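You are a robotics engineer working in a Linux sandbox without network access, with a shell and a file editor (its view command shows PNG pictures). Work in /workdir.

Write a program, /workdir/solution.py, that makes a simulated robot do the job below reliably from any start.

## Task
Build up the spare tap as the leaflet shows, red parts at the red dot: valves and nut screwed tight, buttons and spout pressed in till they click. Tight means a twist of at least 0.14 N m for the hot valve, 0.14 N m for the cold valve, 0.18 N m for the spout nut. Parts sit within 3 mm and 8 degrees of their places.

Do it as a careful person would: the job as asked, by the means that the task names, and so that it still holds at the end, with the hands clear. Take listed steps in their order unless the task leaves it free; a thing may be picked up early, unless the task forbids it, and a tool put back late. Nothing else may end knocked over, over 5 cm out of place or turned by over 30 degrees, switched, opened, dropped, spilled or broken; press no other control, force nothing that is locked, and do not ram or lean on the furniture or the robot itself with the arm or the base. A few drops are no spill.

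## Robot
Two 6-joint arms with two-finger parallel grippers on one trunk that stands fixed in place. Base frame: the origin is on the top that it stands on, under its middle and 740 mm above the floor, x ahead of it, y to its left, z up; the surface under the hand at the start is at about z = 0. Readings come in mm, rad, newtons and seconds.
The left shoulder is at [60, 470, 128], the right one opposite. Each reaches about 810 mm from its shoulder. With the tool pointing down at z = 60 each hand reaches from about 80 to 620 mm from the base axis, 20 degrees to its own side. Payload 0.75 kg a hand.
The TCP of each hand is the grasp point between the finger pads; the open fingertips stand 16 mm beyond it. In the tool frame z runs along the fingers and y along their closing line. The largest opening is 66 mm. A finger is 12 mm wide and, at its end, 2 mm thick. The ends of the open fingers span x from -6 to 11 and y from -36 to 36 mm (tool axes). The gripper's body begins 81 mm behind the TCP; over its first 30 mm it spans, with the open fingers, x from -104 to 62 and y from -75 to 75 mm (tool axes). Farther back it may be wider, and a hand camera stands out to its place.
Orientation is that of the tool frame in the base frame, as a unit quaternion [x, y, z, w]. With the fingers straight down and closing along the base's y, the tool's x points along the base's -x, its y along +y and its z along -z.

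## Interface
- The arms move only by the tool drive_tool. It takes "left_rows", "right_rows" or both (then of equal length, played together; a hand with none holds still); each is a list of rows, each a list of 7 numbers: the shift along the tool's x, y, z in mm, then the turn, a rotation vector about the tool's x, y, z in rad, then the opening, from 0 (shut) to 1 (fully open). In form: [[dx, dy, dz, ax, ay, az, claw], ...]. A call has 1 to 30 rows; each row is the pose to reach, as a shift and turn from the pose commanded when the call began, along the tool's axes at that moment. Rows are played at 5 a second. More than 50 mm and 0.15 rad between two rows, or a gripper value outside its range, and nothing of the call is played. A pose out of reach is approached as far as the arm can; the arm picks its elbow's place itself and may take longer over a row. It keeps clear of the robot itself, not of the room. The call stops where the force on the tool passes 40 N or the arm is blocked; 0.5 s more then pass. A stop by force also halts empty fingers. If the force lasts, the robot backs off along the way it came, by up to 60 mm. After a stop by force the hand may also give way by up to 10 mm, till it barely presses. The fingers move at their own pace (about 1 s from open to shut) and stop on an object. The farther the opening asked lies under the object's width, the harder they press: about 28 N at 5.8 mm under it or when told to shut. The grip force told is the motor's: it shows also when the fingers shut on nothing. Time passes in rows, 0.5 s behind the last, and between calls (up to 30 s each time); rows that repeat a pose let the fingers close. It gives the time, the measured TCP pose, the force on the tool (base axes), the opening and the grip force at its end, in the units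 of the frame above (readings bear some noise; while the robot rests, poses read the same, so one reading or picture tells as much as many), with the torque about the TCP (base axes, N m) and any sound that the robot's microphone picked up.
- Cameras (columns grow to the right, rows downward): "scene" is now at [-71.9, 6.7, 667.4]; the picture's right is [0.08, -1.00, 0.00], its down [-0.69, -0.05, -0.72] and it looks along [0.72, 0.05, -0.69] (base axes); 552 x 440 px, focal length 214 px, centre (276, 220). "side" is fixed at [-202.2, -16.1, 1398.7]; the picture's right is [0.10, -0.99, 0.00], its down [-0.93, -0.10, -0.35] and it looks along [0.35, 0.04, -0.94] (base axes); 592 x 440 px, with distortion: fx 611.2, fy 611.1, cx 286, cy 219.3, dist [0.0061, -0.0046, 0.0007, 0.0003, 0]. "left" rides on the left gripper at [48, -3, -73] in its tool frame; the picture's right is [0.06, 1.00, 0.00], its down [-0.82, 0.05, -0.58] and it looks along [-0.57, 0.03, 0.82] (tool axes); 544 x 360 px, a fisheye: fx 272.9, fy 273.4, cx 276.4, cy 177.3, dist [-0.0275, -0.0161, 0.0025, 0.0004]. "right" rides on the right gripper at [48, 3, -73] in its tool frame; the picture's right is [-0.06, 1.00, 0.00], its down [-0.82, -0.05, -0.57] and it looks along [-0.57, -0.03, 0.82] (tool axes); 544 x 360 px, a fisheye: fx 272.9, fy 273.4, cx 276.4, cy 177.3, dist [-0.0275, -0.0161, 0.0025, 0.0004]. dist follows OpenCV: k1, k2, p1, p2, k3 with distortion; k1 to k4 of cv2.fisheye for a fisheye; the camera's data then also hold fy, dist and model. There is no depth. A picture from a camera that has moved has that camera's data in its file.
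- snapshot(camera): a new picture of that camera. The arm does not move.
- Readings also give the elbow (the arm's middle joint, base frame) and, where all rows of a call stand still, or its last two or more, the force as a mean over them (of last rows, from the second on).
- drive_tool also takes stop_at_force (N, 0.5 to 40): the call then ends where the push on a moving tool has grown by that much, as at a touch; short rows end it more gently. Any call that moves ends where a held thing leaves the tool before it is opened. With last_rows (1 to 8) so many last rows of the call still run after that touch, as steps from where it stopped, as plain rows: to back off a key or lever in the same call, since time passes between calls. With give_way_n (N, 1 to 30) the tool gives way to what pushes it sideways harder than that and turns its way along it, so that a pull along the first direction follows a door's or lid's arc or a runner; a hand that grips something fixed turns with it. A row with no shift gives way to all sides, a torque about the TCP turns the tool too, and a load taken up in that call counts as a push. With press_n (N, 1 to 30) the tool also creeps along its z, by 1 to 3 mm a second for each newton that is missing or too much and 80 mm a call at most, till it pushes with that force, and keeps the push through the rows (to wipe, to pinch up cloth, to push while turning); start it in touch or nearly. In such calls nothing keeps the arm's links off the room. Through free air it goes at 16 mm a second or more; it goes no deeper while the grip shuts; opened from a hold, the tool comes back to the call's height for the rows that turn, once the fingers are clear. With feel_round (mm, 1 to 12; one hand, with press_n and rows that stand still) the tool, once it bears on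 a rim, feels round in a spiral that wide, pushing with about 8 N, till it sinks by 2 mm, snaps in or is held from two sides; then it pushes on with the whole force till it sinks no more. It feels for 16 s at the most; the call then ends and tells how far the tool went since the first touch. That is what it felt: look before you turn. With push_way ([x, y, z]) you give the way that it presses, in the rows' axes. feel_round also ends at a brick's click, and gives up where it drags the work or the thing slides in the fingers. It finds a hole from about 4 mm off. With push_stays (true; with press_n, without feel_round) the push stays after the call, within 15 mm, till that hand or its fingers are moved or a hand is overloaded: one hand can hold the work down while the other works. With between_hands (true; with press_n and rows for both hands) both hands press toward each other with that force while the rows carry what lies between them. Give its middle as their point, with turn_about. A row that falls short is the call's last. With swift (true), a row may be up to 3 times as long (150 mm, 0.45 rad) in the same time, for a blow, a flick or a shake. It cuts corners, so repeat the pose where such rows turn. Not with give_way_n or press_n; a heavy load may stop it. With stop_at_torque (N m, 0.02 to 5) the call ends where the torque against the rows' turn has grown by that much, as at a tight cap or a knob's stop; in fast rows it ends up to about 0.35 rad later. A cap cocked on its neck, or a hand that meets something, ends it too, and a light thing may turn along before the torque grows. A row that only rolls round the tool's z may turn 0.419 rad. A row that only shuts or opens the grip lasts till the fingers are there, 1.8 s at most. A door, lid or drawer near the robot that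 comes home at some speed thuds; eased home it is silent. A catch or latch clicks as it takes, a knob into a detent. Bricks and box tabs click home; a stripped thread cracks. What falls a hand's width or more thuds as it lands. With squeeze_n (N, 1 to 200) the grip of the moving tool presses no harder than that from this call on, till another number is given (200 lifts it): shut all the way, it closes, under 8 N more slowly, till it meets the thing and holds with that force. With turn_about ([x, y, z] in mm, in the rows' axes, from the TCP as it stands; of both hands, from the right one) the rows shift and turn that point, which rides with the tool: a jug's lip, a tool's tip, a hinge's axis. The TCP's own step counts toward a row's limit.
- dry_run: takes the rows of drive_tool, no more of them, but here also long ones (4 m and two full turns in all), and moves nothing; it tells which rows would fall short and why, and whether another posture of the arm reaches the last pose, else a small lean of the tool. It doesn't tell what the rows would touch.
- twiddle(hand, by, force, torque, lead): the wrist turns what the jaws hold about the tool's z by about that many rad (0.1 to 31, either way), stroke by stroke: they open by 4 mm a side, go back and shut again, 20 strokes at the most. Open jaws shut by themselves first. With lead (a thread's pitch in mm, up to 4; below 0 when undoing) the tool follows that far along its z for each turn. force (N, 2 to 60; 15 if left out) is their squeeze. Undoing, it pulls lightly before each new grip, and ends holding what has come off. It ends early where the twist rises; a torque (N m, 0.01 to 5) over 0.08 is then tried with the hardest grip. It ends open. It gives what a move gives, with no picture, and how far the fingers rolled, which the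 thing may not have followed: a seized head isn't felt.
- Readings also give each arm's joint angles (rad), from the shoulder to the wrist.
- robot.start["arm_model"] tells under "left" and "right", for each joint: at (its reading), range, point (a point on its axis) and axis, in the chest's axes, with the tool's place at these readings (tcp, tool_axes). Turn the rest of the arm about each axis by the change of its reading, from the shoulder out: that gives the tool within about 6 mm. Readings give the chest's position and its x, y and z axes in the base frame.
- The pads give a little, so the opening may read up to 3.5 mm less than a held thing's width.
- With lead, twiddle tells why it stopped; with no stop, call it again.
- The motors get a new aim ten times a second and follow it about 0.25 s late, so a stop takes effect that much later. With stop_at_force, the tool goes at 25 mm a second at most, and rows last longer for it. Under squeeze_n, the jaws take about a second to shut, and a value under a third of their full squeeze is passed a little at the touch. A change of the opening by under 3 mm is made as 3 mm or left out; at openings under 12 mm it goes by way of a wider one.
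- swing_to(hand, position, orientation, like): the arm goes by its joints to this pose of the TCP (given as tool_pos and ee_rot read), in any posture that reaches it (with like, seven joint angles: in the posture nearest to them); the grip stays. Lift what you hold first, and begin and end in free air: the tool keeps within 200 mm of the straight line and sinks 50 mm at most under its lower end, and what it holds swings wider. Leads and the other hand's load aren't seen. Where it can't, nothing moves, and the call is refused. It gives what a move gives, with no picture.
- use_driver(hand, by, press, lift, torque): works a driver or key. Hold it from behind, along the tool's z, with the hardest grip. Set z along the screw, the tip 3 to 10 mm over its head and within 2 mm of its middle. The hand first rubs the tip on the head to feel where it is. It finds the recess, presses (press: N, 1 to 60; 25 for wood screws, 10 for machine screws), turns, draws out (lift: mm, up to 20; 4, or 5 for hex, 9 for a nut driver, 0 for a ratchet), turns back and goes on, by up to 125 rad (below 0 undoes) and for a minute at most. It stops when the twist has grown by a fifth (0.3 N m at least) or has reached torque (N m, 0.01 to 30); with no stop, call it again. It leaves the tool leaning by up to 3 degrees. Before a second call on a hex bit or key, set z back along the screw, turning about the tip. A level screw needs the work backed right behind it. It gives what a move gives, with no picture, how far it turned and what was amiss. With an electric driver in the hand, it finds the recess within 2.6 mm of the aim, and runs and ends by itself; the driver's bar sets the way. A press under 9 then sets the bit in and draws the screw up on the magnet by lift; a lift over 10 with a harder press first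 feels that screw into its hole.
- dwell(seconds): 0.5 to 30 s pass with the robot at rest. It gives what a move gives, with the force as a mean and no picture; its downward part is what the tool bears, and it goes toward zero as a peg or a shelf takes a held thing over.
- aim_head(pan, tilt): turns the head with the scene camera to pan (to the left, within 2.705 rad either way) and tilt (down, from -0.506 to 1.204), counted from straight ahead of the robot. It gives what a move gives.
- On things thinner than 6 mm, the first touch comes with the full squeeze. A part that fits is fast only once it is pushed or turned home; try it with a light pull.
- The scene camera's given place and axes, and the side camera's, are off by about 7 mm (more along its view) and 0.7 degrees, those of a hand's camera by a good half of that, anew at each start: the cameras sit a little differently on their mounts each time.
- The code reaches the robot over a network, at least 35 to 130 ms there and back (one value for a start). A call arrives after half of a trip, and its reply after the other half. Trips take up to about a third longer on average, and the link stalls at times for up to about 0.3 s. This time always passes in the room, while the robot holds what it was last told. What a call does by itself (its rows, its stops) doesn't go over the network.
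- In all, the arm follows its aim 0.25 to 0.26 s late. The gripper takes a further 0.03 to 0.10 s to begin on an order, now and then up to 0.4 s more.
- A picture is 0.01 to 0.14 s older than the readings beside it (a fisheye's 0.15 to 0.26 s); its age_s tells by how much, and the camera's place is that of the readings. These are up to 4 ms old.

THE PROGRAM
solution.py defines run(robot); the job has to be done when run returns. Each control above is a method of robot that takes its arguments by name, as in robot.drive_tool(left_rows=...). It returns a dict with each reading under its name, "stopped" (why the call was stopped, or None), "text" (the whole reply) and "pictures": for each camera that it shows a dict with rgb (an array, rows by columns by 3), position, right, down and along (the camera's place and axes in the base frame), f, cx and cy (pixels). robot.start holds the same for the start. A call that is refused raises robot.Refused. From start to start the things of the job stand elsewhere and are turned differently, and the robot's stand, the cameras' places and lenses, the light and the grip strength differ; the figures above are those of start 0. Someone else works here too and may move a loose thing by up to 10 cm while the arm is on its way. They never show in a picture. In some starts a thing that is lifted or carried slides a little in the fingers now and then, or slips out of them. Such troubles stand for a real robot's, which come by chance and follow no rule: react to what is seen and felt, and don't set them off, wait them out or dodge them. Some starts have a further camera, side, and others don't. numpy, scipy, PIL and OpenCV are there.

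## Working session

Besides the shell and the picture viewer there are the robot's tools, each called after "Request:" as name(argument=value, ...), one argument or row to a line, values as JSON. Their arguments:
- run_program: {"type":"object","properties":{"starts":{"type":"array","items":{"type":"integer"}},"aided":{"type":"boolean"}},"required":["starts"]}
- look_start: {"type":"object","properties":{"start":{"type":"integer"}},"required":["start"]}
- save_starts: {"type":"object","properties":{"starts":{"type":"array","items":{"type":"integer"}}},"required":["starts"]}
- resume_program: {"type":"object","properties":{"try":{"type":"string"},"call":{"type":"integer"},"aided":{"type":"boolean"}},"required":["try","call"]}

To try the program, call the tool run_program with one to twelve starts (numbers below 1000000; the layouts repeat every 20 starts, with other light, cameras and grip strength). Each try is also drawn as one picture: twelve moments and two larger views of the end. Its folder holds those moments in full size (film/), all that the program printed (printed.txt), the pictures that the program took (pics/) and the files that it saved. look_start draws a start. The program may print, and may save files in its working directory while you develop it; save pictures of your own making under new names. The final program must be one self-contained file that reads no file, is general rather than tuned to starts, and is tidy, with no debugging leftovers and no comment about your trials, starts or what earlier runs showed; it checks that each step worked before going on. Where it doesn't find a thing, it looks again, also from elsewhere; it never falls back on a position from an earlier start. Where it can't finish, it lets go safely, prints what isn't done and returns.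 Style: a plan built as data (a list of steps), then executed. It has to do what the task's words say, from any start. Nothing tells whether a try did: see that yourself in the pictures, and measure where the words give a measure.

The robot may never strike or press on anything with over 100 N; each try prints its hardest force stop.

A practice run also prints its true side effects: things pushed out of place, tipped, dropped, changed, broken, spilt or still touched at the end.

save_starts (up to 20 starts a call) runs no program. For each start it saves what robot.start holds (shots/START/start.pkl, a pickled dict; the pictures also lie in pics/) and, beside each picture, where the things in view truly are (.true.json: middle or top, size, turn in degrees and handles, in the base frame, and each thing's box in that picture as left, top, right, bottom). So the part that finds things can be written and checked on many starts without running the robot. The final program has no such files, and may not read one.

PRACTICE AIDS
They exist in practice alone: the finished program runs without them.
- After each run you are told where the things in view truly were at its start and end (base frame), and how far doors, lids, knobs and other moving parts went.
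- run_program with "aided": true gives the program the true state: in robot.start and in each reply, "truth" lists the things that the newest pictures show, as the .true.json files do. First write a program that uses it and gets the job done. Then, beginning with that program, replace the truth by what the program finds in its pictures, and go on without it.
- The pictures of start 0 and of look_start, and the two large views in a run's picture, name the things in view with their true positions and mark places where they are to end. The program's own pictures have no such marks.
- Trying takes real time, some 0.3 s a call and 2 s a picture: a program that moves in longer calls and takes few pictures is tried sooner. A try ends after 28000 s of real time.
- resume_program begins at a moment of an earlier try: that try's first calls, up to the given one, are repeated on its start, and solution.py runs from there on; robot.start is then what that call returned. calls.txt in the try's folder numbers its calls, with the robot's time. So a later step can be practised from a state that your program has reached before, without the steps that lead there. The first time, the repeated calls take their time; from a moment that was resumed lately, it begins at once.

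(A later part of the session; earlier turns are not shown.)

```bash
cd /workdir && cat src/h_skills.py src/y_plan.py
```

```text
# ---------------------------------------------------------------------------
# Handling the parts
# ---------------------------------------------------------------------------

# How a part is held: the fingertips' height over its foot, the width that the jaws read, their
# squeeze, and the place of its axis along the tool's x.
Hold = namedtuple("Hold", "tip width squeeze offset", defaults=(200, 2.4))
HOLDS = {
    "jumper": Hold(26, 6.5), "washer": Hold(-0.5, 28), "valve": Hold(29, 19.5, offset=1.2), "seal": Hold(-0.3, 24.5, 5),
    "nut": Hold(5, 35, 14, 1.2), "shroud": Hold(18, 37), "head": Hold(4, 23.3, offset=3.2), "button": Hold(2.5, 16.6),
    "spout": Hold(100, 15.5)}

# How a part goes in, as heights of its foot over the body's: what it has to clear, the stages
# on its way down, and where it ends.
Fit = namedtuple("Fit", "top stages seat")
FITS = {
    "jumper": Fit(58, (51.5, 43, 36), 36), "washer": Fit(71, (59.6,), 56), "valve": Fit(71, (66.5, 55), 48.3),
    "seal": Fit(64, (65,), 62.5), "nut": Fit(66, (58.5,), 53), "shroud": Fit(117.5, (79, 69, 58), 58),
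    "head": Fit(117.5, (112.5, 103, 92), 92), "button": Fit(117.5, (112.5,), 111),
    "spout": Fit(71.5, (66.5, 57, 47, 39.5), 34.8)}
RINGS = ("washer", "seal")

# A thread's pitch, the hold for the last twist, that twist in N m, and the most that it grows by in a rad.
Thread = namedtuple("Thread", "pitch hold twist stiffness")
THREADS = {"valve": Thread(1.75, Hold(15.5, 24, offset=1.2), 0.23, 2),
           "nut": Thread(1.5, Hold(5, 35, offset=1.2), 0.3, 7)}

# A grip: the tool's pose in the part's frame, and from where in that frame the hand comes.
Grip = namedtuple("Grip", "tool approach hold")
SLID = spread([0.1, 0.1, 2.5], [1, 6, 1])


def grip_from_above(kind, yaw, hold=None, lean=0.0):
    hold = hold or HOLDS[kind]
    top = max(apply(solid.frame, solid.skin())[:, 2].max() for solid in SHAPES[kind])
    tool = pose((hold.tip + 6) * Z, rot(yaw * Z) @ rot(lean * Y) @ DOWN) @ pose([-hold.offset, 0, 6 - TIP])
    return Grip(tool, Z * max(top - hold.tip + 14, 30), hold)


def carrying_grips(kind):
    if kind == "spout":
        tool = pose(HOLDS[kind].tip * Z, rot(np.pi * Z) @ rot(-np.radians(20) * Y) @ DOWN) @ pose([-2, 0, -5])
        return [Grip(tool, 45 * X, HOLDS[kind])]
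    leans = (0, 0.3) if kind in ("jumper", "shroud", "button") else (0,)
    return [grip_from_above(kind, yaw, lean=lean) for lean in leans for yaw in (YAWS[3::6] if kind == "head" else YAWS)]


def side_grip(arm, bend, lean):
    """A grip on the spout from the arm's side, with the fingers closing in its plane, at an angle along its bend.
    On the stem the camera is under the fingers, on the bend it is over them."""
    outward, downward = np.array([np.cos(bend), 0, np.sin(bend)]), np.array([np.sin(bend), 0, -np.cos(bend)])
    middle = SPOUT_BEND * (outward - X) + Z * (SPOUT_STEM if bend else HOLDS["spout"].tip + 5)
    pointing = np.cos(lean) * downward - np.sin(lean) * arm.leftward * Y
    closing = outward * arm.leftward * (-1 if bend else 1)
    tool = pose(middle, np.c_[np.cross(closing, pointing), closing, pointing]) @ pose([-2, 0, -5])
    return Grip(tool, 45 * arm.leftward * Y, HOLDS["spout"])


class Fitter:
    def __init__(self, robot):
        self.bench = Bench(robot)
        self.arm = None
        self.chance = np.random.default_rng(1)

    # -- getting about

    def room(self, arm=None, but=None):
        return Room(self.bench.things, arm or self.arm, but)

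    def travel(self, goal):
        if self.arm.adrift:
            self.arm.anchor()
        held = any(thing.holder is self.arm for thing in self.bench.things)
        self.arm.follow(self.room().route(goal, self.arm.width if held else self.arm.opening))

    def park(self):
        side = self.arm.leftward
        self.travel(self.bench.calibration.stand() @ pose([200, 340 * side, 240], rot(-0.7 * side * Z) @ DOWN))

    def use(self, arm):
        if self.arm not in (None, arm):
            self.park()
        self.arm = arm

    def watch(self, part, least=FAIR_MATCH):
        """Looks, and makes sure that the part is where it is thought to be."""
        self.bench.look(self.arm)
        if part.match < least:
            raise Lost(f"the {part.kind} isn't where it was")

    def spot(self, port, height=0.0, yaw=0.0):
        return self.bench.body.place @ pose([0, port, height], rot(yaw * Z))

    # -- finding

    def overview(self, spot):
        """Looks down on a spot of the board from high up, with the hand that gets there more easily."""
        choices = []
        for arm in self.bench.arms.values():
            room = self.room(arm)
            for yaw in (0, -0.4 * arm.leftward):
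                tool = pose([*spot, 0], rot(yaw * Z)) @ pose([-25, 0, OVERVIEW], DOWN)
                cost = room.awkwardness([tool], FULL_OPENING) + 30 * abs(yaw) - arm.leftward * spot[1] / 2
                choices.append((cost + 20 * (arm is not self.arm), arm, tool))
        cost, arm, tool = min(choices, key=lambda choice: choice[0])
        if cost == np.inf:
            return []
        self.use(arm)
        arm.opening = FULL_OPENING
        self.travel(tool)
        sighting = self.bench.look(arm)
        return [sighting] if sighting.match > FAIR_MATCH else []

    def seek(self, parts, rounds):
        """Takes one round of overviews after another, till all of these parts are found."""
        things, views = self.bench.things, []
        for spots in rounds:
            views += [view for spot in spots for view in self.overview(spot)]
            for kind in FINDING_ORDER:
                missing = [part for part in parts if part.kind == kind and part not in things]
                if missing and views:
                    pick_out(views, missing, things)
            if all(part in things for part in parts):
                return views
        raise Setback("no sight of the " + ", ".join(sorted({part.kind for part in parts if part not in things})))

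    def survey(self, parts):
        """Finds all parts, and the port with the red dot."""
        for arm in self.bench.arms.values():
            self.bench.look(arm, Picture(self.bench.robot.start["pictures"][arm.side]))
        views = self.seek(parts, ROUNDS)
        left, right = (redness(views, "dot", self.spot(side * DOT_Y), self.bench.things) for side in (1, -1))
        return np.sign(left - right) * PORT_Y

    def find_again(self, part):
        if part in self.bench.things:
            self.bench.things.remove(part)
        x, y = np.clip(part.place[:2, 3], [-60, -260], [60, 260])
        self.seek([part], [[(x, y)], [(-x, y)] if abs(x) > 30 else [(-70, y), (70, y)], *ROUNDS])

    # -- taking and letting go

    def best_spot(self, arm, part, port, in_hand):
        """The part's yaw at which the hand has most room to put it in, and the cost of that."""
        fit, room = FITS[part.kind], self.room(arm, but=part)
        yaws = {"head": YAWS[::6], "spout": YAWS[15:22]}.get(part.kind, YAWS)
        costs = [room.awkwardness([self.spot(port, height, yaw) @ inverse(in_hand) for height in (fit.top + 10, fit.stages[-1])],
                                  HOLDS[part.kind].width + 9) + 20 * abs(wrap(yaw)) * (part.kind == "spout") for yaw in yaws]
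        return yaws[np.argmin(costs)], min(costs)

    def best_grip(self, arm, part, grips):
        room = self.room(arm, but=part)
        costs = [room.awkwardness([part.place @ pose(share * grip.approach) @ grip.tool for share in (0, 0.5, 1, 1.5)],
                                  grip.hold.width + 20) for grip in grips]
        return grips[np.argmin(costs)], min(costs)

    def close_on(self, part, grip, within=1.0):
        """Brings the open fingers from near by to their grip, and shuts them."""
        arm, hold = self.arm, grip.hold
        pads = np.array([hold.offset, 0, TIP - 4])
        if np.linalg.norm(arm.miss(part.place @ grip.tool, pads)[:3]) > 5:
            arm.move(part.place @ pose(8 * unit(grip.approach)) @ grip.tool, part.place @ grip.tool, pace=8)
            self.watch(part, FAINT_MATCH)
        arm.trim(part.place @ grip.tool, pads, within, leeway=1.0)
        arm.jaws(0, squeeze_n=hold.squeeze)
        if abs(arm.width - hold.width) > 3:
            raise Setback(f"the fingers closed to {arm.width:.0f} mm, not on the {part.kind}")

    def take(self, part, grip):
        self.arm.opening = grip.hold.width + 20
        self.travel(part.place @ pose(grip.approach) @ grip.tool)
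        part.doubt = part.loosened(rough_doubt(part.kind) / 1.5)
        self.watch(part)
        self.close_on(part, grip)

    def lift(self, part):
        part.hand_to(self.arm)
        part.place[:3, 3] -= Y * apply(part.place, HOLDS[part.kind].tip * Z)[1]
        self.arm.move(raised(self.arm.tool(), 50 if part.kind == "spout" else 30), pace=10)
        self.watch(part)

    def fetch(self, part, port):
        """Picks the part up with the arm that has the easier work."""
        choices = []
        for arm in self.bench.arms.values():
            grip, cost = self.best_grip(arm, part, carrying_grips(part.kind))
            if cost < np.inf:
                choices.append((cost + self.best_spot(arm, part, port, inverse(grip.tool))[1], arm, grip))
        cost, arm, grip = min(choices, key=lambda choice: choice[0], default=(np.inf, None, None))
        if cost == np.inf:
            raise Setback(f"no hand reaches the {part.kind}")
        self.use(arm)
        self.take(part, grip)
        self.lift(part)

    def let_go(self, part, away):
        """Opens the fingers a little and draws them away by this step."""
        if part.holder:
            part.hand_to(None)
        self.arm.release(self.arm.width + 9)
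        self.arm.move(pose(away) @ self.arm.tool(), pace=12)

    def back_off(self, part):
        """After a setback: keeps what is still held, lets go of anything else, and raises the hand."""
        arm = self.arm
        arm.jaws(arm.opening)
        if part.holder and abs(arm.width - HOLDS[part.kind].width) > 3:
            part.hand_to(None)
        arm.release(0 if part.holder else arm.width + 9)
        if arm.adrift:
            arm.anchor()
        room = self.room()
        arm.move(room.above(arm.tool(), max(CROSSING, room.lowest(arm.tool()) + 25)), pace=12)

    # -- putting in

    def misfit(self, part, port, height):
        """How far the part's foot is beside and above a height in a port, in mm, and its tilt in degrees."""
        place = inverse(self.spot(port, height)) @ part.where()
        return np.hypot(*place[:2, 3]), place[2, 3], np.degrees(angle_between(place[:3, 2], Z))

    def peck_down(self, part, port, yaw, height, last):
        """Sets the held part down, lifts it and sets it down a little elsewhere, till its foot gets to this height."""
        def arrived():
            beside, above, _ = self.misfit(part, port, height)
            if part.kind in RINGS:
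                return beside < 0.7 and (above < 1.8 or above < 4 and self.arm.force[2] > 6)
            return above < 1.8

        for attempt in range(12):
            foot = part.place[:3, 3]
            step = self.arm.miss(self.spot(port, height - 1, yaw) @ inverse(part.place), foot)
            step[3:] *= height == FITS[part.kind].stages[0]
            if attempt:
                step *= [0.6, 0.6, 0, 0.3, 0.3, 0.3]
                above, push = self.misfit(part, port, height)[1], self.arm.force[2]
                step[2] = max(push - 9, 0) / 4 - (above > 1.3) * np.clip((6 - push) / 2, 0, above)
                step[:2] += self.chance.normal(size=2) * 0.12 * attempt * (part.kind not in RINGS)
            self.arm.peck(step, foot)
            if arrived() and not last and self.arm.force[2] < 6:
                return
            if arrived() or attempt % 3 == 2 or self.arm.force[2] > 6 and part.kind not in RINGS:
                self.bench.look(self.arm)
                if arrived():
                    return
        raise Setback(f"the {part.kind} doesn't go in")

    def put_in(self, part, port):
        """Fetches the part and brings it down into its port. It is still held at the end."""
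        if not part.holder:
            self.fetch(part, port)
        fit = FITS[part.kind]
        yaw, _ = self.best_spot(self.arm, part, port, part.place)
        self.travel(self.spot(port, fit.top + 14, yaw) @ inverse(part.place))
        part.doubt = part.loosened(SLID)
        self.watch(part)
        over = min(fit.stages[0] + 11, fit.top + 7)
        self.arm.move(*[self.spot(port, height, yaw) @ inverse(part.place) for height in (fit.top + 7, over)], pace=10)
        self.bench.look(self.arm)
        for height in fit.stages:
            self.peck_down(part, port, yaw, height, last=height == fit.stages[-1])

    def check(self, part, port, height):
        """Looks whether the part sits in its port."""
        ring = part.kind in RINGS
        part.place = self.spot(port, height, heading((inverse(self.spot(port)) @ part.place)[:3, 0]))
        part.doubt = spread([1, 1, 0.1 if ring else 1.5], [0.5, 0.5, 1] if ring else [1.5, 1.5, 12])
        self.watch(part, FAINT_MATCH)
        beside, above, tilt = self.misfit(part, port, height)
        if beside > (1.3 if ring else 2.2) or above > 2.2 or tilt > 5:
            raise Setback(f"the {part.kind} sits {beside:.1f} mm beside and {above:.1f} mm above its place")

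    def lay_in(self, part, port):
        self.put_in(part, port)
        self.let_go(part, grip_from_above(part.kind, 0).approach)
        fit = FITS[part.kind]
        self.check(part, port, fit.seat if part.kind in RINGS else fit.stages[-1])

    # -- screwing

    def free_rolls(self, part, opening):
        """How far the open hand can roll back and on from where it is, in rad."""
        room, tool, reach = self.room(but=part), self.arm.tool(), []
        least = min(room.gaps(tool, opening).min(), 6) - 3
        for way in (-1, 1):
            angles = np.arange(0, 2.85 - way * self.arm.rolled(), 0.1)
            tight = [room.gaps(tool @ pose(axes=rot(way * angle * Z)), opening).min() < least for angle in angles]
            reach.append(way * 0.1 * max(np.argmax(tight + [True]) - 1, 0))
        return reach

    def regrip(self, part, port, hold, most):
        """Lets go of a screwed part, rolls back and takes it again. Tells the twist that the wrist's friction shows."""
        arm = self.arm
        arm.release(max(hold.width, arm.width) + 12)
        arm.roll(max(self.free_rolls(part, arm.width)[0], -most))
        friction = abs(arm.twist())
        part.place = self.spot(port, (inverse(self.spot(port)) @ part.place)[2, 3], heading(part.place[:3, 0]))
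        part.doubt = spread([0.3, 0.3, 1.0], [0.3, 0.3, 20])
        self.watch(part, FAINT_MATCH)
        yaw = heading((inverse(part.place) @ arm.tool())[:3, 1]) - np.pi / 2
        self.close_on(part, grip_from_above(part.kind, yaw, hold), 0.8)
        return friction

    def tighten(self, part, port):
        """Twists on in small steps. Tells whether the part came tight."""
        thread, arm = THREADS[part.kind], self.arm
        goal = thread.twist + self.regrip(part, port, thread.hold, most=1.5)
        end = arm.rolled() + min(self.free_rolls(part, arm.width)[1], 1.5)
        for _ in range(40):
            if arm.twist() >= goal or arm.rolled() > end:
                break
            arm.roll((goal + 0.06 - max(arm.twist(), 0)) / thread.stiffness)
        return arm.twist() >= goal

    def screw_in(self, part, port):
        thread, fit = THREADS[part.kind], FITS[part.kind]
        beside, above, _ = self.misfit(part, port, fit.stages[-1])
        if part.holder or beside > 2.5 or above > 2.5:
            self.put_in(part, port)
            part.hand_to(None)
        else:
            self.take(part, self.best_grip(self.arm, part, carrying_grips(part.kind))[0])
        arm, friction = self.arm, 0.05
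        for _ in range(16):
            start, angle = arm.rolled(), self.free_rolls(part, arm.width)[1]
            stopped = arm.roll(angle, angle * thread.pitch / (2 * np.pi), rate=0.25, stop_at_torque=0.12)
            turned = arm.rolled() - start
            part.place = part.place @ pose(-Z * turned * thread.pitch / (2 * np.pi), rot(-turned * Z))
            if (stopped or arm.twist() > friction + 0.11) and self.tighten(part, port):
                break
            friction = self.regrip(part, port, HOLDS[part.kind], most=6)
        else:
            raise Setback(f"the {part.kind} doesn't come tight")
        self.let_go(part, grip_from_above(part.kind, 0, thread.hold).approach)
        self.check(part, port, fit.seat)

    # -- pressing

    def press(self, point):
        """Presses down harder and harder with a point of the tool's frame. Tells whether something clicked."""
        arm = self.arm
        heard, start = len(arm.sounds), apply(arm.tool(), point)
        for force in np.arange(4, 36, 1.5):
            arm.bear(force * Z, point)
            if len(arm.sounds) > heard or np.linalg.norm(apply(arm.tool(), point) - start) > 9:
                break
        for share in (0.5, 0.1, 0):
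            arm.bear(share * force * Z, point)
        return len(arm.sounds) > heard

    def press_button(self, part, port):
        fit = FITS[part.kind]
        beside, above, _ = self.misfit(part, port, fit.stages[-1])
        if part.holder or beside > 2.5 or above > 2.5:
            self.lay_in(part, port)
        arm, tips = self.arm, np.array([3.2, 0, TIP])
        top = part.place @ pose(part.skin[:, 2].max() * Z)
        goal = pose(top[:3, 3], rot(Z * heading(-arm.tool()[:3, 0])) @ DOWN) @ pose(-tips)
        arm.jaws(0, squeeze_n=200)
        arm.move(raised(goal, 8), pace=8)
        for height in (6, 3, -2):
            arm.peck(arm.miss(raised(goal, height), tips), tips)
        clicked = self.press(tips)
        arm.move(raised(arm.tool(), 25), pace=12)
        arm.jaws(40)
        if not clicked:
            raise Setback("the button doesn't click")
        self.check(part, port, fit.seat)

    # -- the spout

    def yaw_of(self, part):
        return heading((inverse(self.bench.body.place) @ part.place)[:3, 0])

    def view_spout(self, part, port):
        """Looks at the spout from the front. While it is loose, it leans toward its outlet."""
        self.arm.opening = FULL_OPENING
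        self.travel(self.spot(port) @ pose([-160, 0, 190], rot(-0.44 * Y) @ DOWN))
        part.place = self.spot(port, FITS["spout"].seat + 1, self.yaw_of(part)) @ nudge(np.r_[0, 0, 0, -0.04 * Y], 20 * Z)
        part.doubt = turning(part.place) @ spread([0.5, 0.3, 1.5], [0.7, 1.5, 8]) @ turning(part.place).T
        self.watch(part)

    def swivel(self, part, port):
        """Turns the loose spout to the front."""
        grip = side_grip(self.arm, 0, np.radians(40))
        self.take(part, grip)
        turns = [self.spot(port, 0, -angle) @ inverse(self.spot(port)) for angle in np.linspace(0, self.yaw_of(part), 12)[1:]]
        self.arm.move(*[turn @ self.arm.tool() for turn in turns])
        part.place = turns[-1] @ part.place
        self.let_go(part, part.place[:3, :3] @ grip.approach)

    def fit_spout(self, part, port):
        fit = FITS[part.kind]
        beside, above, _ = self.misfit(part, port, fit.stages[-1])
        if part.holder or beside > 3.5 or above > 3.5:
            self.put_in(part, port)
            self.let_go(part, part.where()[:3, :3] @ carrying_grips("spout")[0].approach)
        for _ in range(5):
            self.view_spout(part, port)
            if abs(self.yaw_of(part)) < np.radians(2):
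                break
            self.swivel(part, port)
        else:
            raise Setback("the spout doesn't turn to the front")
        grip = side_grip(self.arm, np.radians(40), np.radians(75))
        self.take(part, grip)
        upright = self.spot(port, (inverse(self.spot(port)) @ part.place)[2, 3])
        self.arm.move(upright @ inverse(part.place) @ self.arm.tool(), pace=3)
        part.place = upright
        clicked = self.press(apply(inverse(grip.tool), grip.tool[2, 3] * Z))
        self.let_go(part, part.place[:3, :3] @ grip.approach)
        if not clicked:
            raise Setback("the spout doesn't click")
        self.view_spout(part, port)


# ---------------------------------------------------------------------------
# The plan
# ---------------------------------------------------------------------------

HOT, MIDDLE, COLD = 1, 0, -1  # the ports, counted toward the red dot
ATTEMPTS = 4
Step = namedtuple("Step", "text skill kind port colour", defaults=(None,))
PLAN = [
    Step("jumper into the hot port", Fitter.lay_in, "jumper", HOT),
    Step("jumper into the cold port", Fitter.lay_in, "jumper", COLD),
    Step("washer onto the cold port", Fitter.lay_in, "washer", COLD),
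    Step("washer onto the hot port", Fitter.lay_in, "washer", HOT),
    Step("hot valve screwed tight", Fitter.screw_in, "valve", HOT, "red"),
    Step("cold valve screwed tight", Fitter.screw_in, "valve", COLD, "blue"),
    Step("seal onto the middle port", Fitter.lay_in, "seal", MIDDLE),
    Step("spout nut screwed tight", Fitter.screw_in, "nut", MIDDLE),
    Step("shroud over the cold valve", Fitter.lay_in, "shroud", COLD),
    Step("shroud over the hot valve", Fitter.lay_in, "shroud", HOT),
    Step("cross head onto the hot valve", Fitter.lay_in, "head", HOT),
    Step("cross head onto the cold valve", Fitter.lay_in, "head", COLD),
    Step("blue button pressed in", Fitter.press_button, "button", COLD, "blue"),
    Step("red button pressed in", Fitter.press_button, "button", HOT, "red"),
    Step("spout pressed in", Fitter.fit_spout, "spout", MIDDLE),
]


def carry_out(fitter, step, part, port):
    """Tries a step till it has worked."""
    lost = False
    for attempt in range(1, ATTEMPTS + 1):
        try:
            if lost and not part.holder:
                fitter.find_again(part)
            return step.skill(fitter, part, port)
        except Setback as setback:
            print(f"{step.text}: {setback}")
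            if attempt == ATTEMPTS:
                raise
            held = part.holder
            fitter.back_off(part)
            lost = isinstance(setback, Lost) or part.holder is not held or part not in fitter.bench.things


def run(robot):
    waiting = list(PLAN)
    fitter = Fitter(robot)
    spare = [Thing(step.kind, colour=step.colour) for step in PLAN]
    hot_port = fitter.survey(spare)
    while waiting:
        step = waiting[0]
        port = step.port * hot_port
        part = min((part for part in spare if (part.kind, part.colour) == (step.kind, step.colour)),
                   key=lambda part: abs(part.place[1, 3] - port))
        spare.remove(part)
        carry_out(fitter, step, part, port)
        waiting.pop(0)
    fitter.park()
```

```bash
cd /workdir && cat src/a_geometry.py src/b_picture.py
```

```text
from collections import namedtuple

import cv2
import numpy as np
from scipy.linalg import block_diag
from scipy.ndimage import gaussian_filter1d, maximum_filter
from scipy.spatial import ConvexHull, cKDTree
from scipy.spatial.transform import Rotation

# ---------------------------------------------------------------------------
# Poses: 4 x 4 matrices, in mm
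# ---------------------------------------------------------------------------

X, Y, Z = np.eye(3)


def rot(vector):
    return cv2.Rodrigues(np.array(vector, float))[0]


def rotvec(matrix):
    return Rotation.from_matrix(matrix[:3, :3]).as_rotvec()


def pose(place=(0, 0, 0), axes=None):
    result = np.eye(4)
    result[:3, 3] = place
    if axes is not None:
        result[:3, :3] = axes[:3, :3]
    return result


def inverse(p):
    return pose(-p[:3, :3].T @ p[:3, 3], p[:3, :3].T)


def apply(p, points):
    return np.asarray(points, float) @ p[:3, :3].T + p[:3, 3]


def unit(v):
    return v / (np.linalg.norm(v, axis=-1, keepdims=True) + 1e-12)


def nudge(step, about):
    """The motion that turns by step[3:] about a point and then shifts by step[:3]."""
    turn = rot(step[3:])
    return pose(about + step[:3] - turn @ about, turn)


def step_to(start, end):
    """The shift and the turn that lead from one pose to another."""
    return np.r_[end[:3, 3] - start[:3, 3], rotvec(end[:3, :3] @ start[:3, :3].T)]


def stepped(start, step):
    return nudge(step, start[:3, 3]) @ start


def turning(frame):
    """The matrix that takes a step from a frame's axes to those around it."""
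    return block_diag(frame[:3, :3], frame[:3, :3])


def spread(shift, turn, about=(0, 0, 0)):
    """A covariance of small motions, from their usual shift (mm) and turn (degrees) about a point."""
    return about_point(np.diag(np.r_[np.broadcast_to(shift, 3), np.radians(np.broadcast_to(turn, 3))] ** 2), about)


def about_point(covariance, point):
    carry = np.eye(6)
    carry[:3, 3:] = np.cross(np.eye(3), point)
    return carry @ covariance @ carry.T


def raised(p, height):
    return pose(height * Z) @ p


def turn_onto(a, b):
    """The least rotation that takes the direction a to the direction b."""
    axis = np.cross(a, b)
    return rot(unit(axis) * np.arctan2(np.linalg.norm(axis), a @ b))


def along(place, direction):
    """A pose at a place with its z axis in a direction."""
    return pose(place, turn_onto(Z, unit(np.array(direction, float))))


def angle_between(a, b):
    return float(np.arctan2(np.linalg.norm(np.cross(a, b)), a @ b))


def wrap(angle, period=2 * np.pi):
    return (angle + period / 2) % period - period / 2


def heading(direction):
    return float(np.arctan2(direction[1], direction[0]))


# ---------------------------------------------------------------------------
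# Solids: each tells the edges that it shows to an eye, and what it hides
# ---------------------------------------------------------------------------

def line_samples(a, b, outward, eye, spacing):
    """Rows of (point, tangent, outward) along a straight edge, about evenly spread for the eye."""
    count = int(np.clip(angle_between(a - eye, b - eye) / spacing, 1, 60))
    share = ((np.arange(count) + 0.5) / count)[:, None]
    near, far = np.linalg.norm(a - eye), np.linalg.norm(b - eye)
    share = share * near / (share * near + (1 - share) * far)
    return np.hstack([a + share * (b - a), np.tile(np.r_[unit(b - a), outward], (count, 1))])


class Turned:
    """A solid of revolution about its z axis.

    The profile is a list of (radius, height), running up the outside and down the inside;
    a third number marks a corner that shows as a rim.
    """

    def __init__(self, profile, frame=None, outline=True):
        self.frame = np.eye(4) if frame is None else frame
        self.outline = outline
        self.corners = np.array([corner[:2] for corner in profile], float)
        self.rims = [i for i, corner in enumerate(profile) if len(corner) > 2]
        run = np.roll(self.corners, -1, 0) - self.corners
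        self.normals = unit(np.c_[run[:, 1], -run[:, 0]])
        low, high = self.corners[:, 1].min(), self.corners[:, 1].max()
        self.middle = np.array([0, 0, (low + high) / 2])
        self.size = np.hypot(self.corners[:, 0].max(), (high - low) / 2)

    def edges(self, eye, spacing):
        found = []
        for i in self.rims:
            r, z = self.corners[i]
            count = int(np.clip(2 * np.pi * r / np.linalg.norm(eye - z * Z) / spacing, 8, 96))
            a = np.arange(count) * 2 * np.pi / count
            radial = np.c_[np.cos(a), np.sin(a), np.zeros(count)]
            out = unit(self.normals[i] + self.normals[i - 1])
            found.append(np.hstack([r * radial + z * Z, np.cross(Z, radial), out[0] * radial + out[1] * Z]))
        if self.outline:
            reach = np.hypot(eye[0], eye[1])
            for (r0, z0), (r1, z1), (nr, nz) in zip(self.corners, self.corners[1:], self.normals):
                if nr > 0.5 and abs(z1 - z0) > 1.9 and reach > 1e-6:
                    cosine = (nr * r0 + nz * (z0 - eye[2])) / (nr * reach)
                    for side in (-1, 1) if abs(cosine) < 0.95 else ():
                        a = heading(eye) + side * np.arccos(cosine)
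                        radial = np.array([np.cos(a), np.sin(a), 0])
                        found.append(line_samples(r0 * radial + z0 * Z, r1 * radial + z1 * Z,
                                                  nr * radial + nz * Z, eye, spacing))
        return found

    def skin(self):
        rings = [np.linspace(a, b, int(np.linalg.norm(b - a) / 7) + 1, endpoint=False)
                 for a, b in zip(self.corners, np.roll(self.corners, -1, 0)) if max(a[0], b[0]) > 0]
        return np.array([(r * np.cos(a), r * np.sin(a), z) for r, z in np.concatenate(rings)
                         for a in np.linspace(0, 2 * np.pi, int(r) + 3, endpoint=False)])

    def hides(self, eye, points):
        run = eye - points
        r0, z0 = self.corners.T
        r1, z1 = np.roll(self.corners, -1, 0).T
        z1 = np.where(abs(z1 - z0) < 1e-3, z0 + 1e-3, z1)
        slope = (r1 - r0) / (z1 - z0)
        start, growth = r0 + slope * (points[:, 2:] - z0), slope * run[:, 2:]
        a = (run[:, :2] ** 2).sum(1)[:, None] - growth ** 2
        b = (points[:, :2] * run[:, :2]).sum(1)[:, None] - start * growth
        c = (points[:, :2] ** 2).sum(1)[:, None] - start ** 2
        square = b * b - a * c
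        root = np.sqrt(np.maximum(square, 0))
        hidden = np.zeros(len(points), bool)
        for sign in (-1, 1):
            t = (sign * root - b) / np.where(abs(a) < 1e-9, 1e-9, a)
            share = (points[:, 2:] + t * run[:, 2:] - z0) / (z1 - z0)
            hidden |= ((square > 0) & (t > 0) & (t < 1) & (share >= 0) & (share <= 1)).any(1)
        return hidden


class Ball:
    def __init__(self, middle, radius):
        self.frame, self.middle, self.size = pose(middle), np.zeros(3), radius

    def edges(self, eye, spacing):
        distance = np.linalg.norm(eye)
        a = np.arange(16) * np.pi / 8
        sine = min(self.size / distance, 1)
        axes = turn_onto(Z, eye / distance)
        radial = np.c_[np.cos(a), np.sin(a), np.zeros(16)]
        outward = radial * np.sqrt(1 - sine ** 2) + sine * Z
        return [np.hstack([v @ axes.T for v in (self.size * outward, np.cross(Z, radial), outward)])]

    def skin(self):
        return self.size * np.array([X, Y, Z, -X, -Y, -Z])

    def hides(self, eye, points):
        way = unit(eye - points)
        depth = (points * way).sum(1)
        return (depth < 0) & ((points ** 2).sum(1) - depth ** 2 < self.size ** 2)


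class Block:
    """A convex solid, given by its corners, and the pairs of points between which it shows edges."""

    def __init__(self, corners, lines=(), frame=None):
        self.frame = np.eye(4) if frame is None else frame
        self.corners = np.array(corners, float)
        self.planes = np.unique(ConvexHull(self.corners).equations.round(6), axis=0)
        self.middle = self.corners.mean(0)
        self.size = np.linalg.norm(self.corners - self.middle, axis=1).max()
        self.lines = []
        for a, b in np.array(lines, float).reshape(-1, 2, 3):
            touching = abs(self.planes @ np.r_[(a + b) / 2, 1]) < 1e-3
            self.lines.append((a, b, unit(self.planes[touching, :3].sum(0))))

    def edges(self, eye, spacing):
        return [line_samples(a, b, outward, eye, 2 * spacing) for a, b, outward in self.lines]

    def skin(self):
        return np.concatenate([self.corners] + [np.linspace(a, b, int(np.linalg.norm(b - a) / 7) + 2) for a, b, _ in self.lines])

    def gaps(self, points):
        """About how far each point lies outside."""
        return (self.planes[:, :3] @ points.T + self.planes[:, 3:]).max(0)

    def hides(self, eye, points):
        outside = points @ self.planes[:, :3].T + self.planes[:, 3]
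        rate = (eye - points) @ self.planes[:, :3].T
        t = -outside / np.where(abs(rate) < 1e-9, 1e-9, rate)
        enter = np.where(rate < 0, t, 0).max(1)
        leave = np.where(rate >= 0, t, 1).min(1)
        return np.maximum(enter, 0) < np.minimum(leave, 1)


def prism(outline, low, high, uprights=True):
    top = [(x, y, high) for x, y in outline]
    foot = [(x, y, low) for x, y in outline]
    return Block(top + foot, list(zip(top, top[1:] + top[:1])) + (list(zip(top, foot)) if uprights else []))


def box(x0, x1, y0, y1, low, high, uprights=True):
    return prism([(x0, y0), (x1, y0), (x1, y1), (x0, y1)], low, high, uprights)


def rod(a, b, radius, outline=True):
    a, b = np.array(a, float), np.array(b, float)
    length = np.linalg.norm(b - a)
    return Turned([(0, 0), (radius, 0), (radius, length), (0, length)], along(a, b - a), outline)


def edges_of(solids, place, eye, spacing):
    """Rows of (point, tangent, outward) on the edges of solids that stand at a place."""
    found = [np.zeros((0, 3, 3))]
    for solid in solids:
        frame = place @ solid.frame
        for rows in solid.edges(apply(inverse(frame), eye), spacing):
            rows = rows.reshape(-1, 3, 3) @ frame[:3, :3].T
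            rows[:, 0] += frame[:3, 3]
            found.append(rows)
    return np.concatenate(found)


def hidden_by(solids, place, eye, points):
    hidden = np.zeros(len(points), bool)
    sight = unit(points - eye)
    for solid in solids:
        frame = place @ solid.frame
        middle = apply(frame, solid.middle) - eye
        near = ~hidden & (middle @ middle - (sight @ middle) ** 2 < solid.size ** 2)
        if near.any():
            back = inverse(frame)
            hidden[near] = solid.hides(apply(back, eye), apply(back, points[near]))
    return hidden


# ---------------------------------------------------------------------------
# Pictures, and the fitting of edges to them
# ---------------------------------------------------------------------------

COLOUR_AXES = np.array([[1 / 3, 1 / 3, 1 / 3], [1.0, -1.0, 0.0], [0.35, 0.35, -0.7]], np.float32)
PINHOLE = [1 / 3, 2 / 15, 17 / 315, 62 / 2835]  # the fisheye terms of a lens that bends nothing
STEP = 0.5  # px between the samples across an edge
SCATTER = np.random.default_rng(0).standard_normal((120000, 6))


class Picture:
    """A camera's picture. eye is the camera's pose; it starts as the robot tells it."""

    def __init__(self, shot):
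        self.rgb = np.asarray(shot["rgb"])
        self.focal = np.array([shot["f"], shot.get("fy", shot["f"])])
        self.centre = np.array([shot["cx"], shot["cy"]])
        self.bending = [*shot.get("dist", PINHOLE)[::-1], 1]
        axes = np.array([shot["right"], shot["down"], shot["along"]], float).T
        self.eye = pose(shot["position"], Rotation.from_matrix(axes).as_matrix())
        self.smooth = cv2.GaussianBlur(self.rgb.astype(np.float32), (0, 0), 0.6)
        self.tone = np.log(self.smooth + 0.2 * np.median(self.smooth) + 5) @ COLOUR_AXES.T
        self.maps = {}

    def pixels(self, points):
        seen = (points - self.eye[:3, 3]) @ self.eye[:3, :3]
        off = np.hypot(seen[..., :1], seen[..., 1:2]) + 1e-9
        angle = np.arctan2(off, seen[..., 2:])
        bent = angle * np.polyval(self.bending, np.minimum(angle, 1.3) ** 2)
        return seen[..., :2] * (bent / off) * self.focal + self.centre

    def rays(self, pixels):
        flat = (np.asarray(pixels, float) - self.centre) / self.focal
        angle = off = np.linalg.norm(flat, axis=-1, keepdims=True) + 1e-9
        for _ in range(8):
            angle = off / np.polyval(self.bending, np.minimum(angle, 1.3) ** 2)
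        return np.concatenate([flat * np.sin(angle) / off, np.cos(angle)], -1) @ self.eye[:3, :3].T

    def inside(self, pixels, margin=3):
        u, v = pixels[..., 0], pixels[..., 1]
        height, width = self.rgb.shape[:2]
        return ((u >= margin) & (u < width - 1 - margin) & (v >= margin) & (v < height - 1 - margin)
                & (np.hypot(u - self.centre[0], v - self.centre[1]) < 0.93 * self.focal[0]))

    def edge_maps(self, blur):
        """For each of eight directions across an edge, how strong such an edge is near each pixel."""
        if blur not in self.maps:
            gx, gy = (cv2.Sobel(self.tone, cv2.CV_32F, *d, scale=1 / 8) for d in ((1, 0), (0, 1)))
            slope = [np.linalg.norm(float(np.cos(a)) * gx + float(np.sin(a)) * gy, axis=-1)
                     for a in np.arange(8) * np.pi / 8]
            maps = []
            for k in range(8):
                own = np.maximum(slope[k] - 1.3 * slope[k - 4] - 0.006, 0)
                near = cv2.GaussianBlur(own / (own + 0.04), (0, 0), blur)
                maps.append(near - cv2.GaussianBlur(near, (0, 0), 4 * blur))
            self.maps[blur] = np.array(maps) * (1 + blur)
        return self.maps[blur]

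    def sample(self, pixels, image=None):
        pixels = np.asarray(pixels, np.float32)
        return cv2.remap(self.tone if image is None else image, pixels[..., 0], pixels[..., 1],
                         cv2.INTER_LINEAR, borderMode=cv2.BORDER_REPLICATE)


def in_sight(picture, points, scenery):
    """Which points are in the picture and not hidden by the scenery's pairs of solids and place."""
    seen = picture.inside(picture.pixels(points))
    for solids, place in scenery:
        seen[seen] = ~hidden_by(solids, place, picture.eye[:3, 3], points[seen])
    return seen


def visible_edges(picture, solids, place, scenery, spacing=0.012):
    rows = edges_of(solids, place, picture.eye[:3, 3], spacing)
    return rows[in_sight(picture, rows[:, 0] + 0.25 * rows[:, 2], [(solids, place), *scenery])]


def pixel_rates(picture, points, about):
    """How far each point goes in the picture for each of the six parts of a small motion about a place."""
    ways = [np.broadcast_to(axis, points.shape) for axis in (X, Y, Z)]
    ways += [np.cross(axis, points - about) for axis in (X, Y, Z)]
    return (picture.pixels(points + 1e-4 * np.array(ways)) - picture.pixels(points)).transpose(1, 2, 0) / 1e-4


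class Edges:
    """Edge samples in a picture: how strong an edge the picture has at each offset across them."""

    def __init__(self, picture, rows, reach, image=None):
        self.picture, self.points = picture, rows[:, 0]
        self.at = picture.pixels(self.points)
        lengthwise = unit(picture.pixels(self.points + 0.05 * rows[:, 1]) - self.at)
        self.across = lengthwise[:, ::-1] * [1, -1]
        self.offsets = np.arange(-reach, reach + STEP / 2, STEP)
        spots = self.at[:, None] + np.r_[-reach - STEP, self.offsets, reach + STEP][:, None] * self.across[:, None]
        tone = sum(picture.sample(spots + k * lengthwise[:, None], image) for k in (-1.2, 0, 1.2)) / 3
        slope = np.linalg.norm(tone[:, 2:] - tone[:, :-2], axis=-1) / (2 * STEP)
        strength = slope / (slope + 0.06)
        peak = np.maximum(strength - gaussian_filter1d(strength, 2.5 / STEP, axis=1, mode="nearest"), 0)
        self.strength = peak / (peak + 0.12)

    def rates(self, about, chosen=slice(None)):
        return (pixel_rates(self.picture, self.points[chosen], about) * self.across[chosen, :, None]).sum(1)

    def match(self, shifts):
        """How much stronger an edge each sample meets after its shift than it would by chance."""
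        weight = np.exp(-0.5 * ((self.offsets - shifts[:, None]) / 0.7) ** 2)
        return (self.strength * weight).sum(1) / (0.7 / STEP * np.sqrt(2 * np.pi)) - self.strength.mean(1)

    def pull(self, shifts, width):
        """Where the edges near these shifts lie, and how much each of them counts."""
        weight = self.strength ** 2 * np.exp(-0.5 * ((self.offsets - shifts[:, None]) / width) ** 2)
        mass = weight.sum(1)
        return (weight @ self.offsets + 1e-9 * shifts) / (mass + 1e-9), mass / (mass + 0.25)


def settle(edges, rates, prior, expected, widths):
    """The small motion that lays the samples on the picture's edges, and its information matrix.

    prior is the information matrix of the expected motion; widths is the narrowing reach of the pull.
    """
    step = np.zeros(len(prior))
    for width in widths:
        for _ in range(4):
            aims, weight = edges.pull(rates @ step, width)
            weighted = rates.T * weight / (2.0 * width) ** 2
            known = weighted @ rates + prior
            step = np.linalg.solve(known, weighted @ aims + prior @ expected)
    return step, known


def sweep(picture, rows, about, steps, blur):
    """How well the edge samples lie on the picture's edges after each of many motions."""
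    points = rows[:, 0]
    way = picture.pixels(points + 0.05 * rows[:, 1]) - picture.pixels(points)
    kind = np.round(np.arctan2(-way[:, 0], way[:, 1]) / np.pi * 8).astype(int) % 8
    maps = picture.edge_maps(blur)
    scores = []
    for part in np.array_split(steps, 1 + len(steps) * len(points) // 100000):
        turns = Rotation.from_rotvec(part[:, 3:]).as_matrix()
        pixels = picture.pixels((points - about) @ turns.transpose(0, 2, 1) + about + part[:, None, :3])
        u, v = np.clip(np.round(pixels).astype(int), 0, np.array(maps.shape[:0:-1]) - 1).transpose(2, 0, 1)
        scores.append((maps[kind, v, u] * picture.inside(pixels)).mean(1))
    return np.concatenate(scores)


def search(picture, rows, about, doubt):
    """The motion, out of those with the covariance doubt, that lays the samples best on the edges."""
    root = np.linalg.cholesky(doubt)
    blurred = np.sqrt(((pixel_rates(picture, rows[:, 0], about) @ root) ** 2).sum((1, 2)).mean())
    best, reach = np.zeros((1, 6)), 1.3
    while blurred * reach > 1.5:
        blur = 3 if blurred * reach > 12 else 2 if blurred * reach > 5 else 1
        count = int(np.clip(25 * (blurred * reach) ** 2, 800, len(SCATTER)))
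        tried = np.resize(best, (count, 6)) + reach * SCATTER[:count]
        scores = sweep(picture, rows[::1 + len(rows) // 200], about, tried @ root.T, blur)
        scores *= np.exp(-0.008 * (tried ** 2).sum(1))
        best, reach = tried[np.argsort(-scores)[:count // 150]], 0.35 * reach
    return root @ best[0]


def locate(picture, solids, place, doubt, scenery=()):
    """The place near a given one where the picture shows the solids, and how well and with how many samples."""
    start, rows = place, visible_edges(picture, solids, place, scenery)
    if len(rows) >= 8:
        place = stepped(place, search(picture, rows, place[:3, 3], doubt))
        rows = visible_edges(picture, solids, place, scenery)
    if len(rows) < 8:
        return start, 0.0, 0
    edges = Edges(picture, rows, 7)
    rates = edges.rates(place[:3, 3])
    step, _ = settle(edges, rates, np.linalg.inv(doubt), step_to(place, start), (2, 1.3, 0.9))
    return stepped(place, step), edges.match(rates @ step).mean(), len(rows)
```

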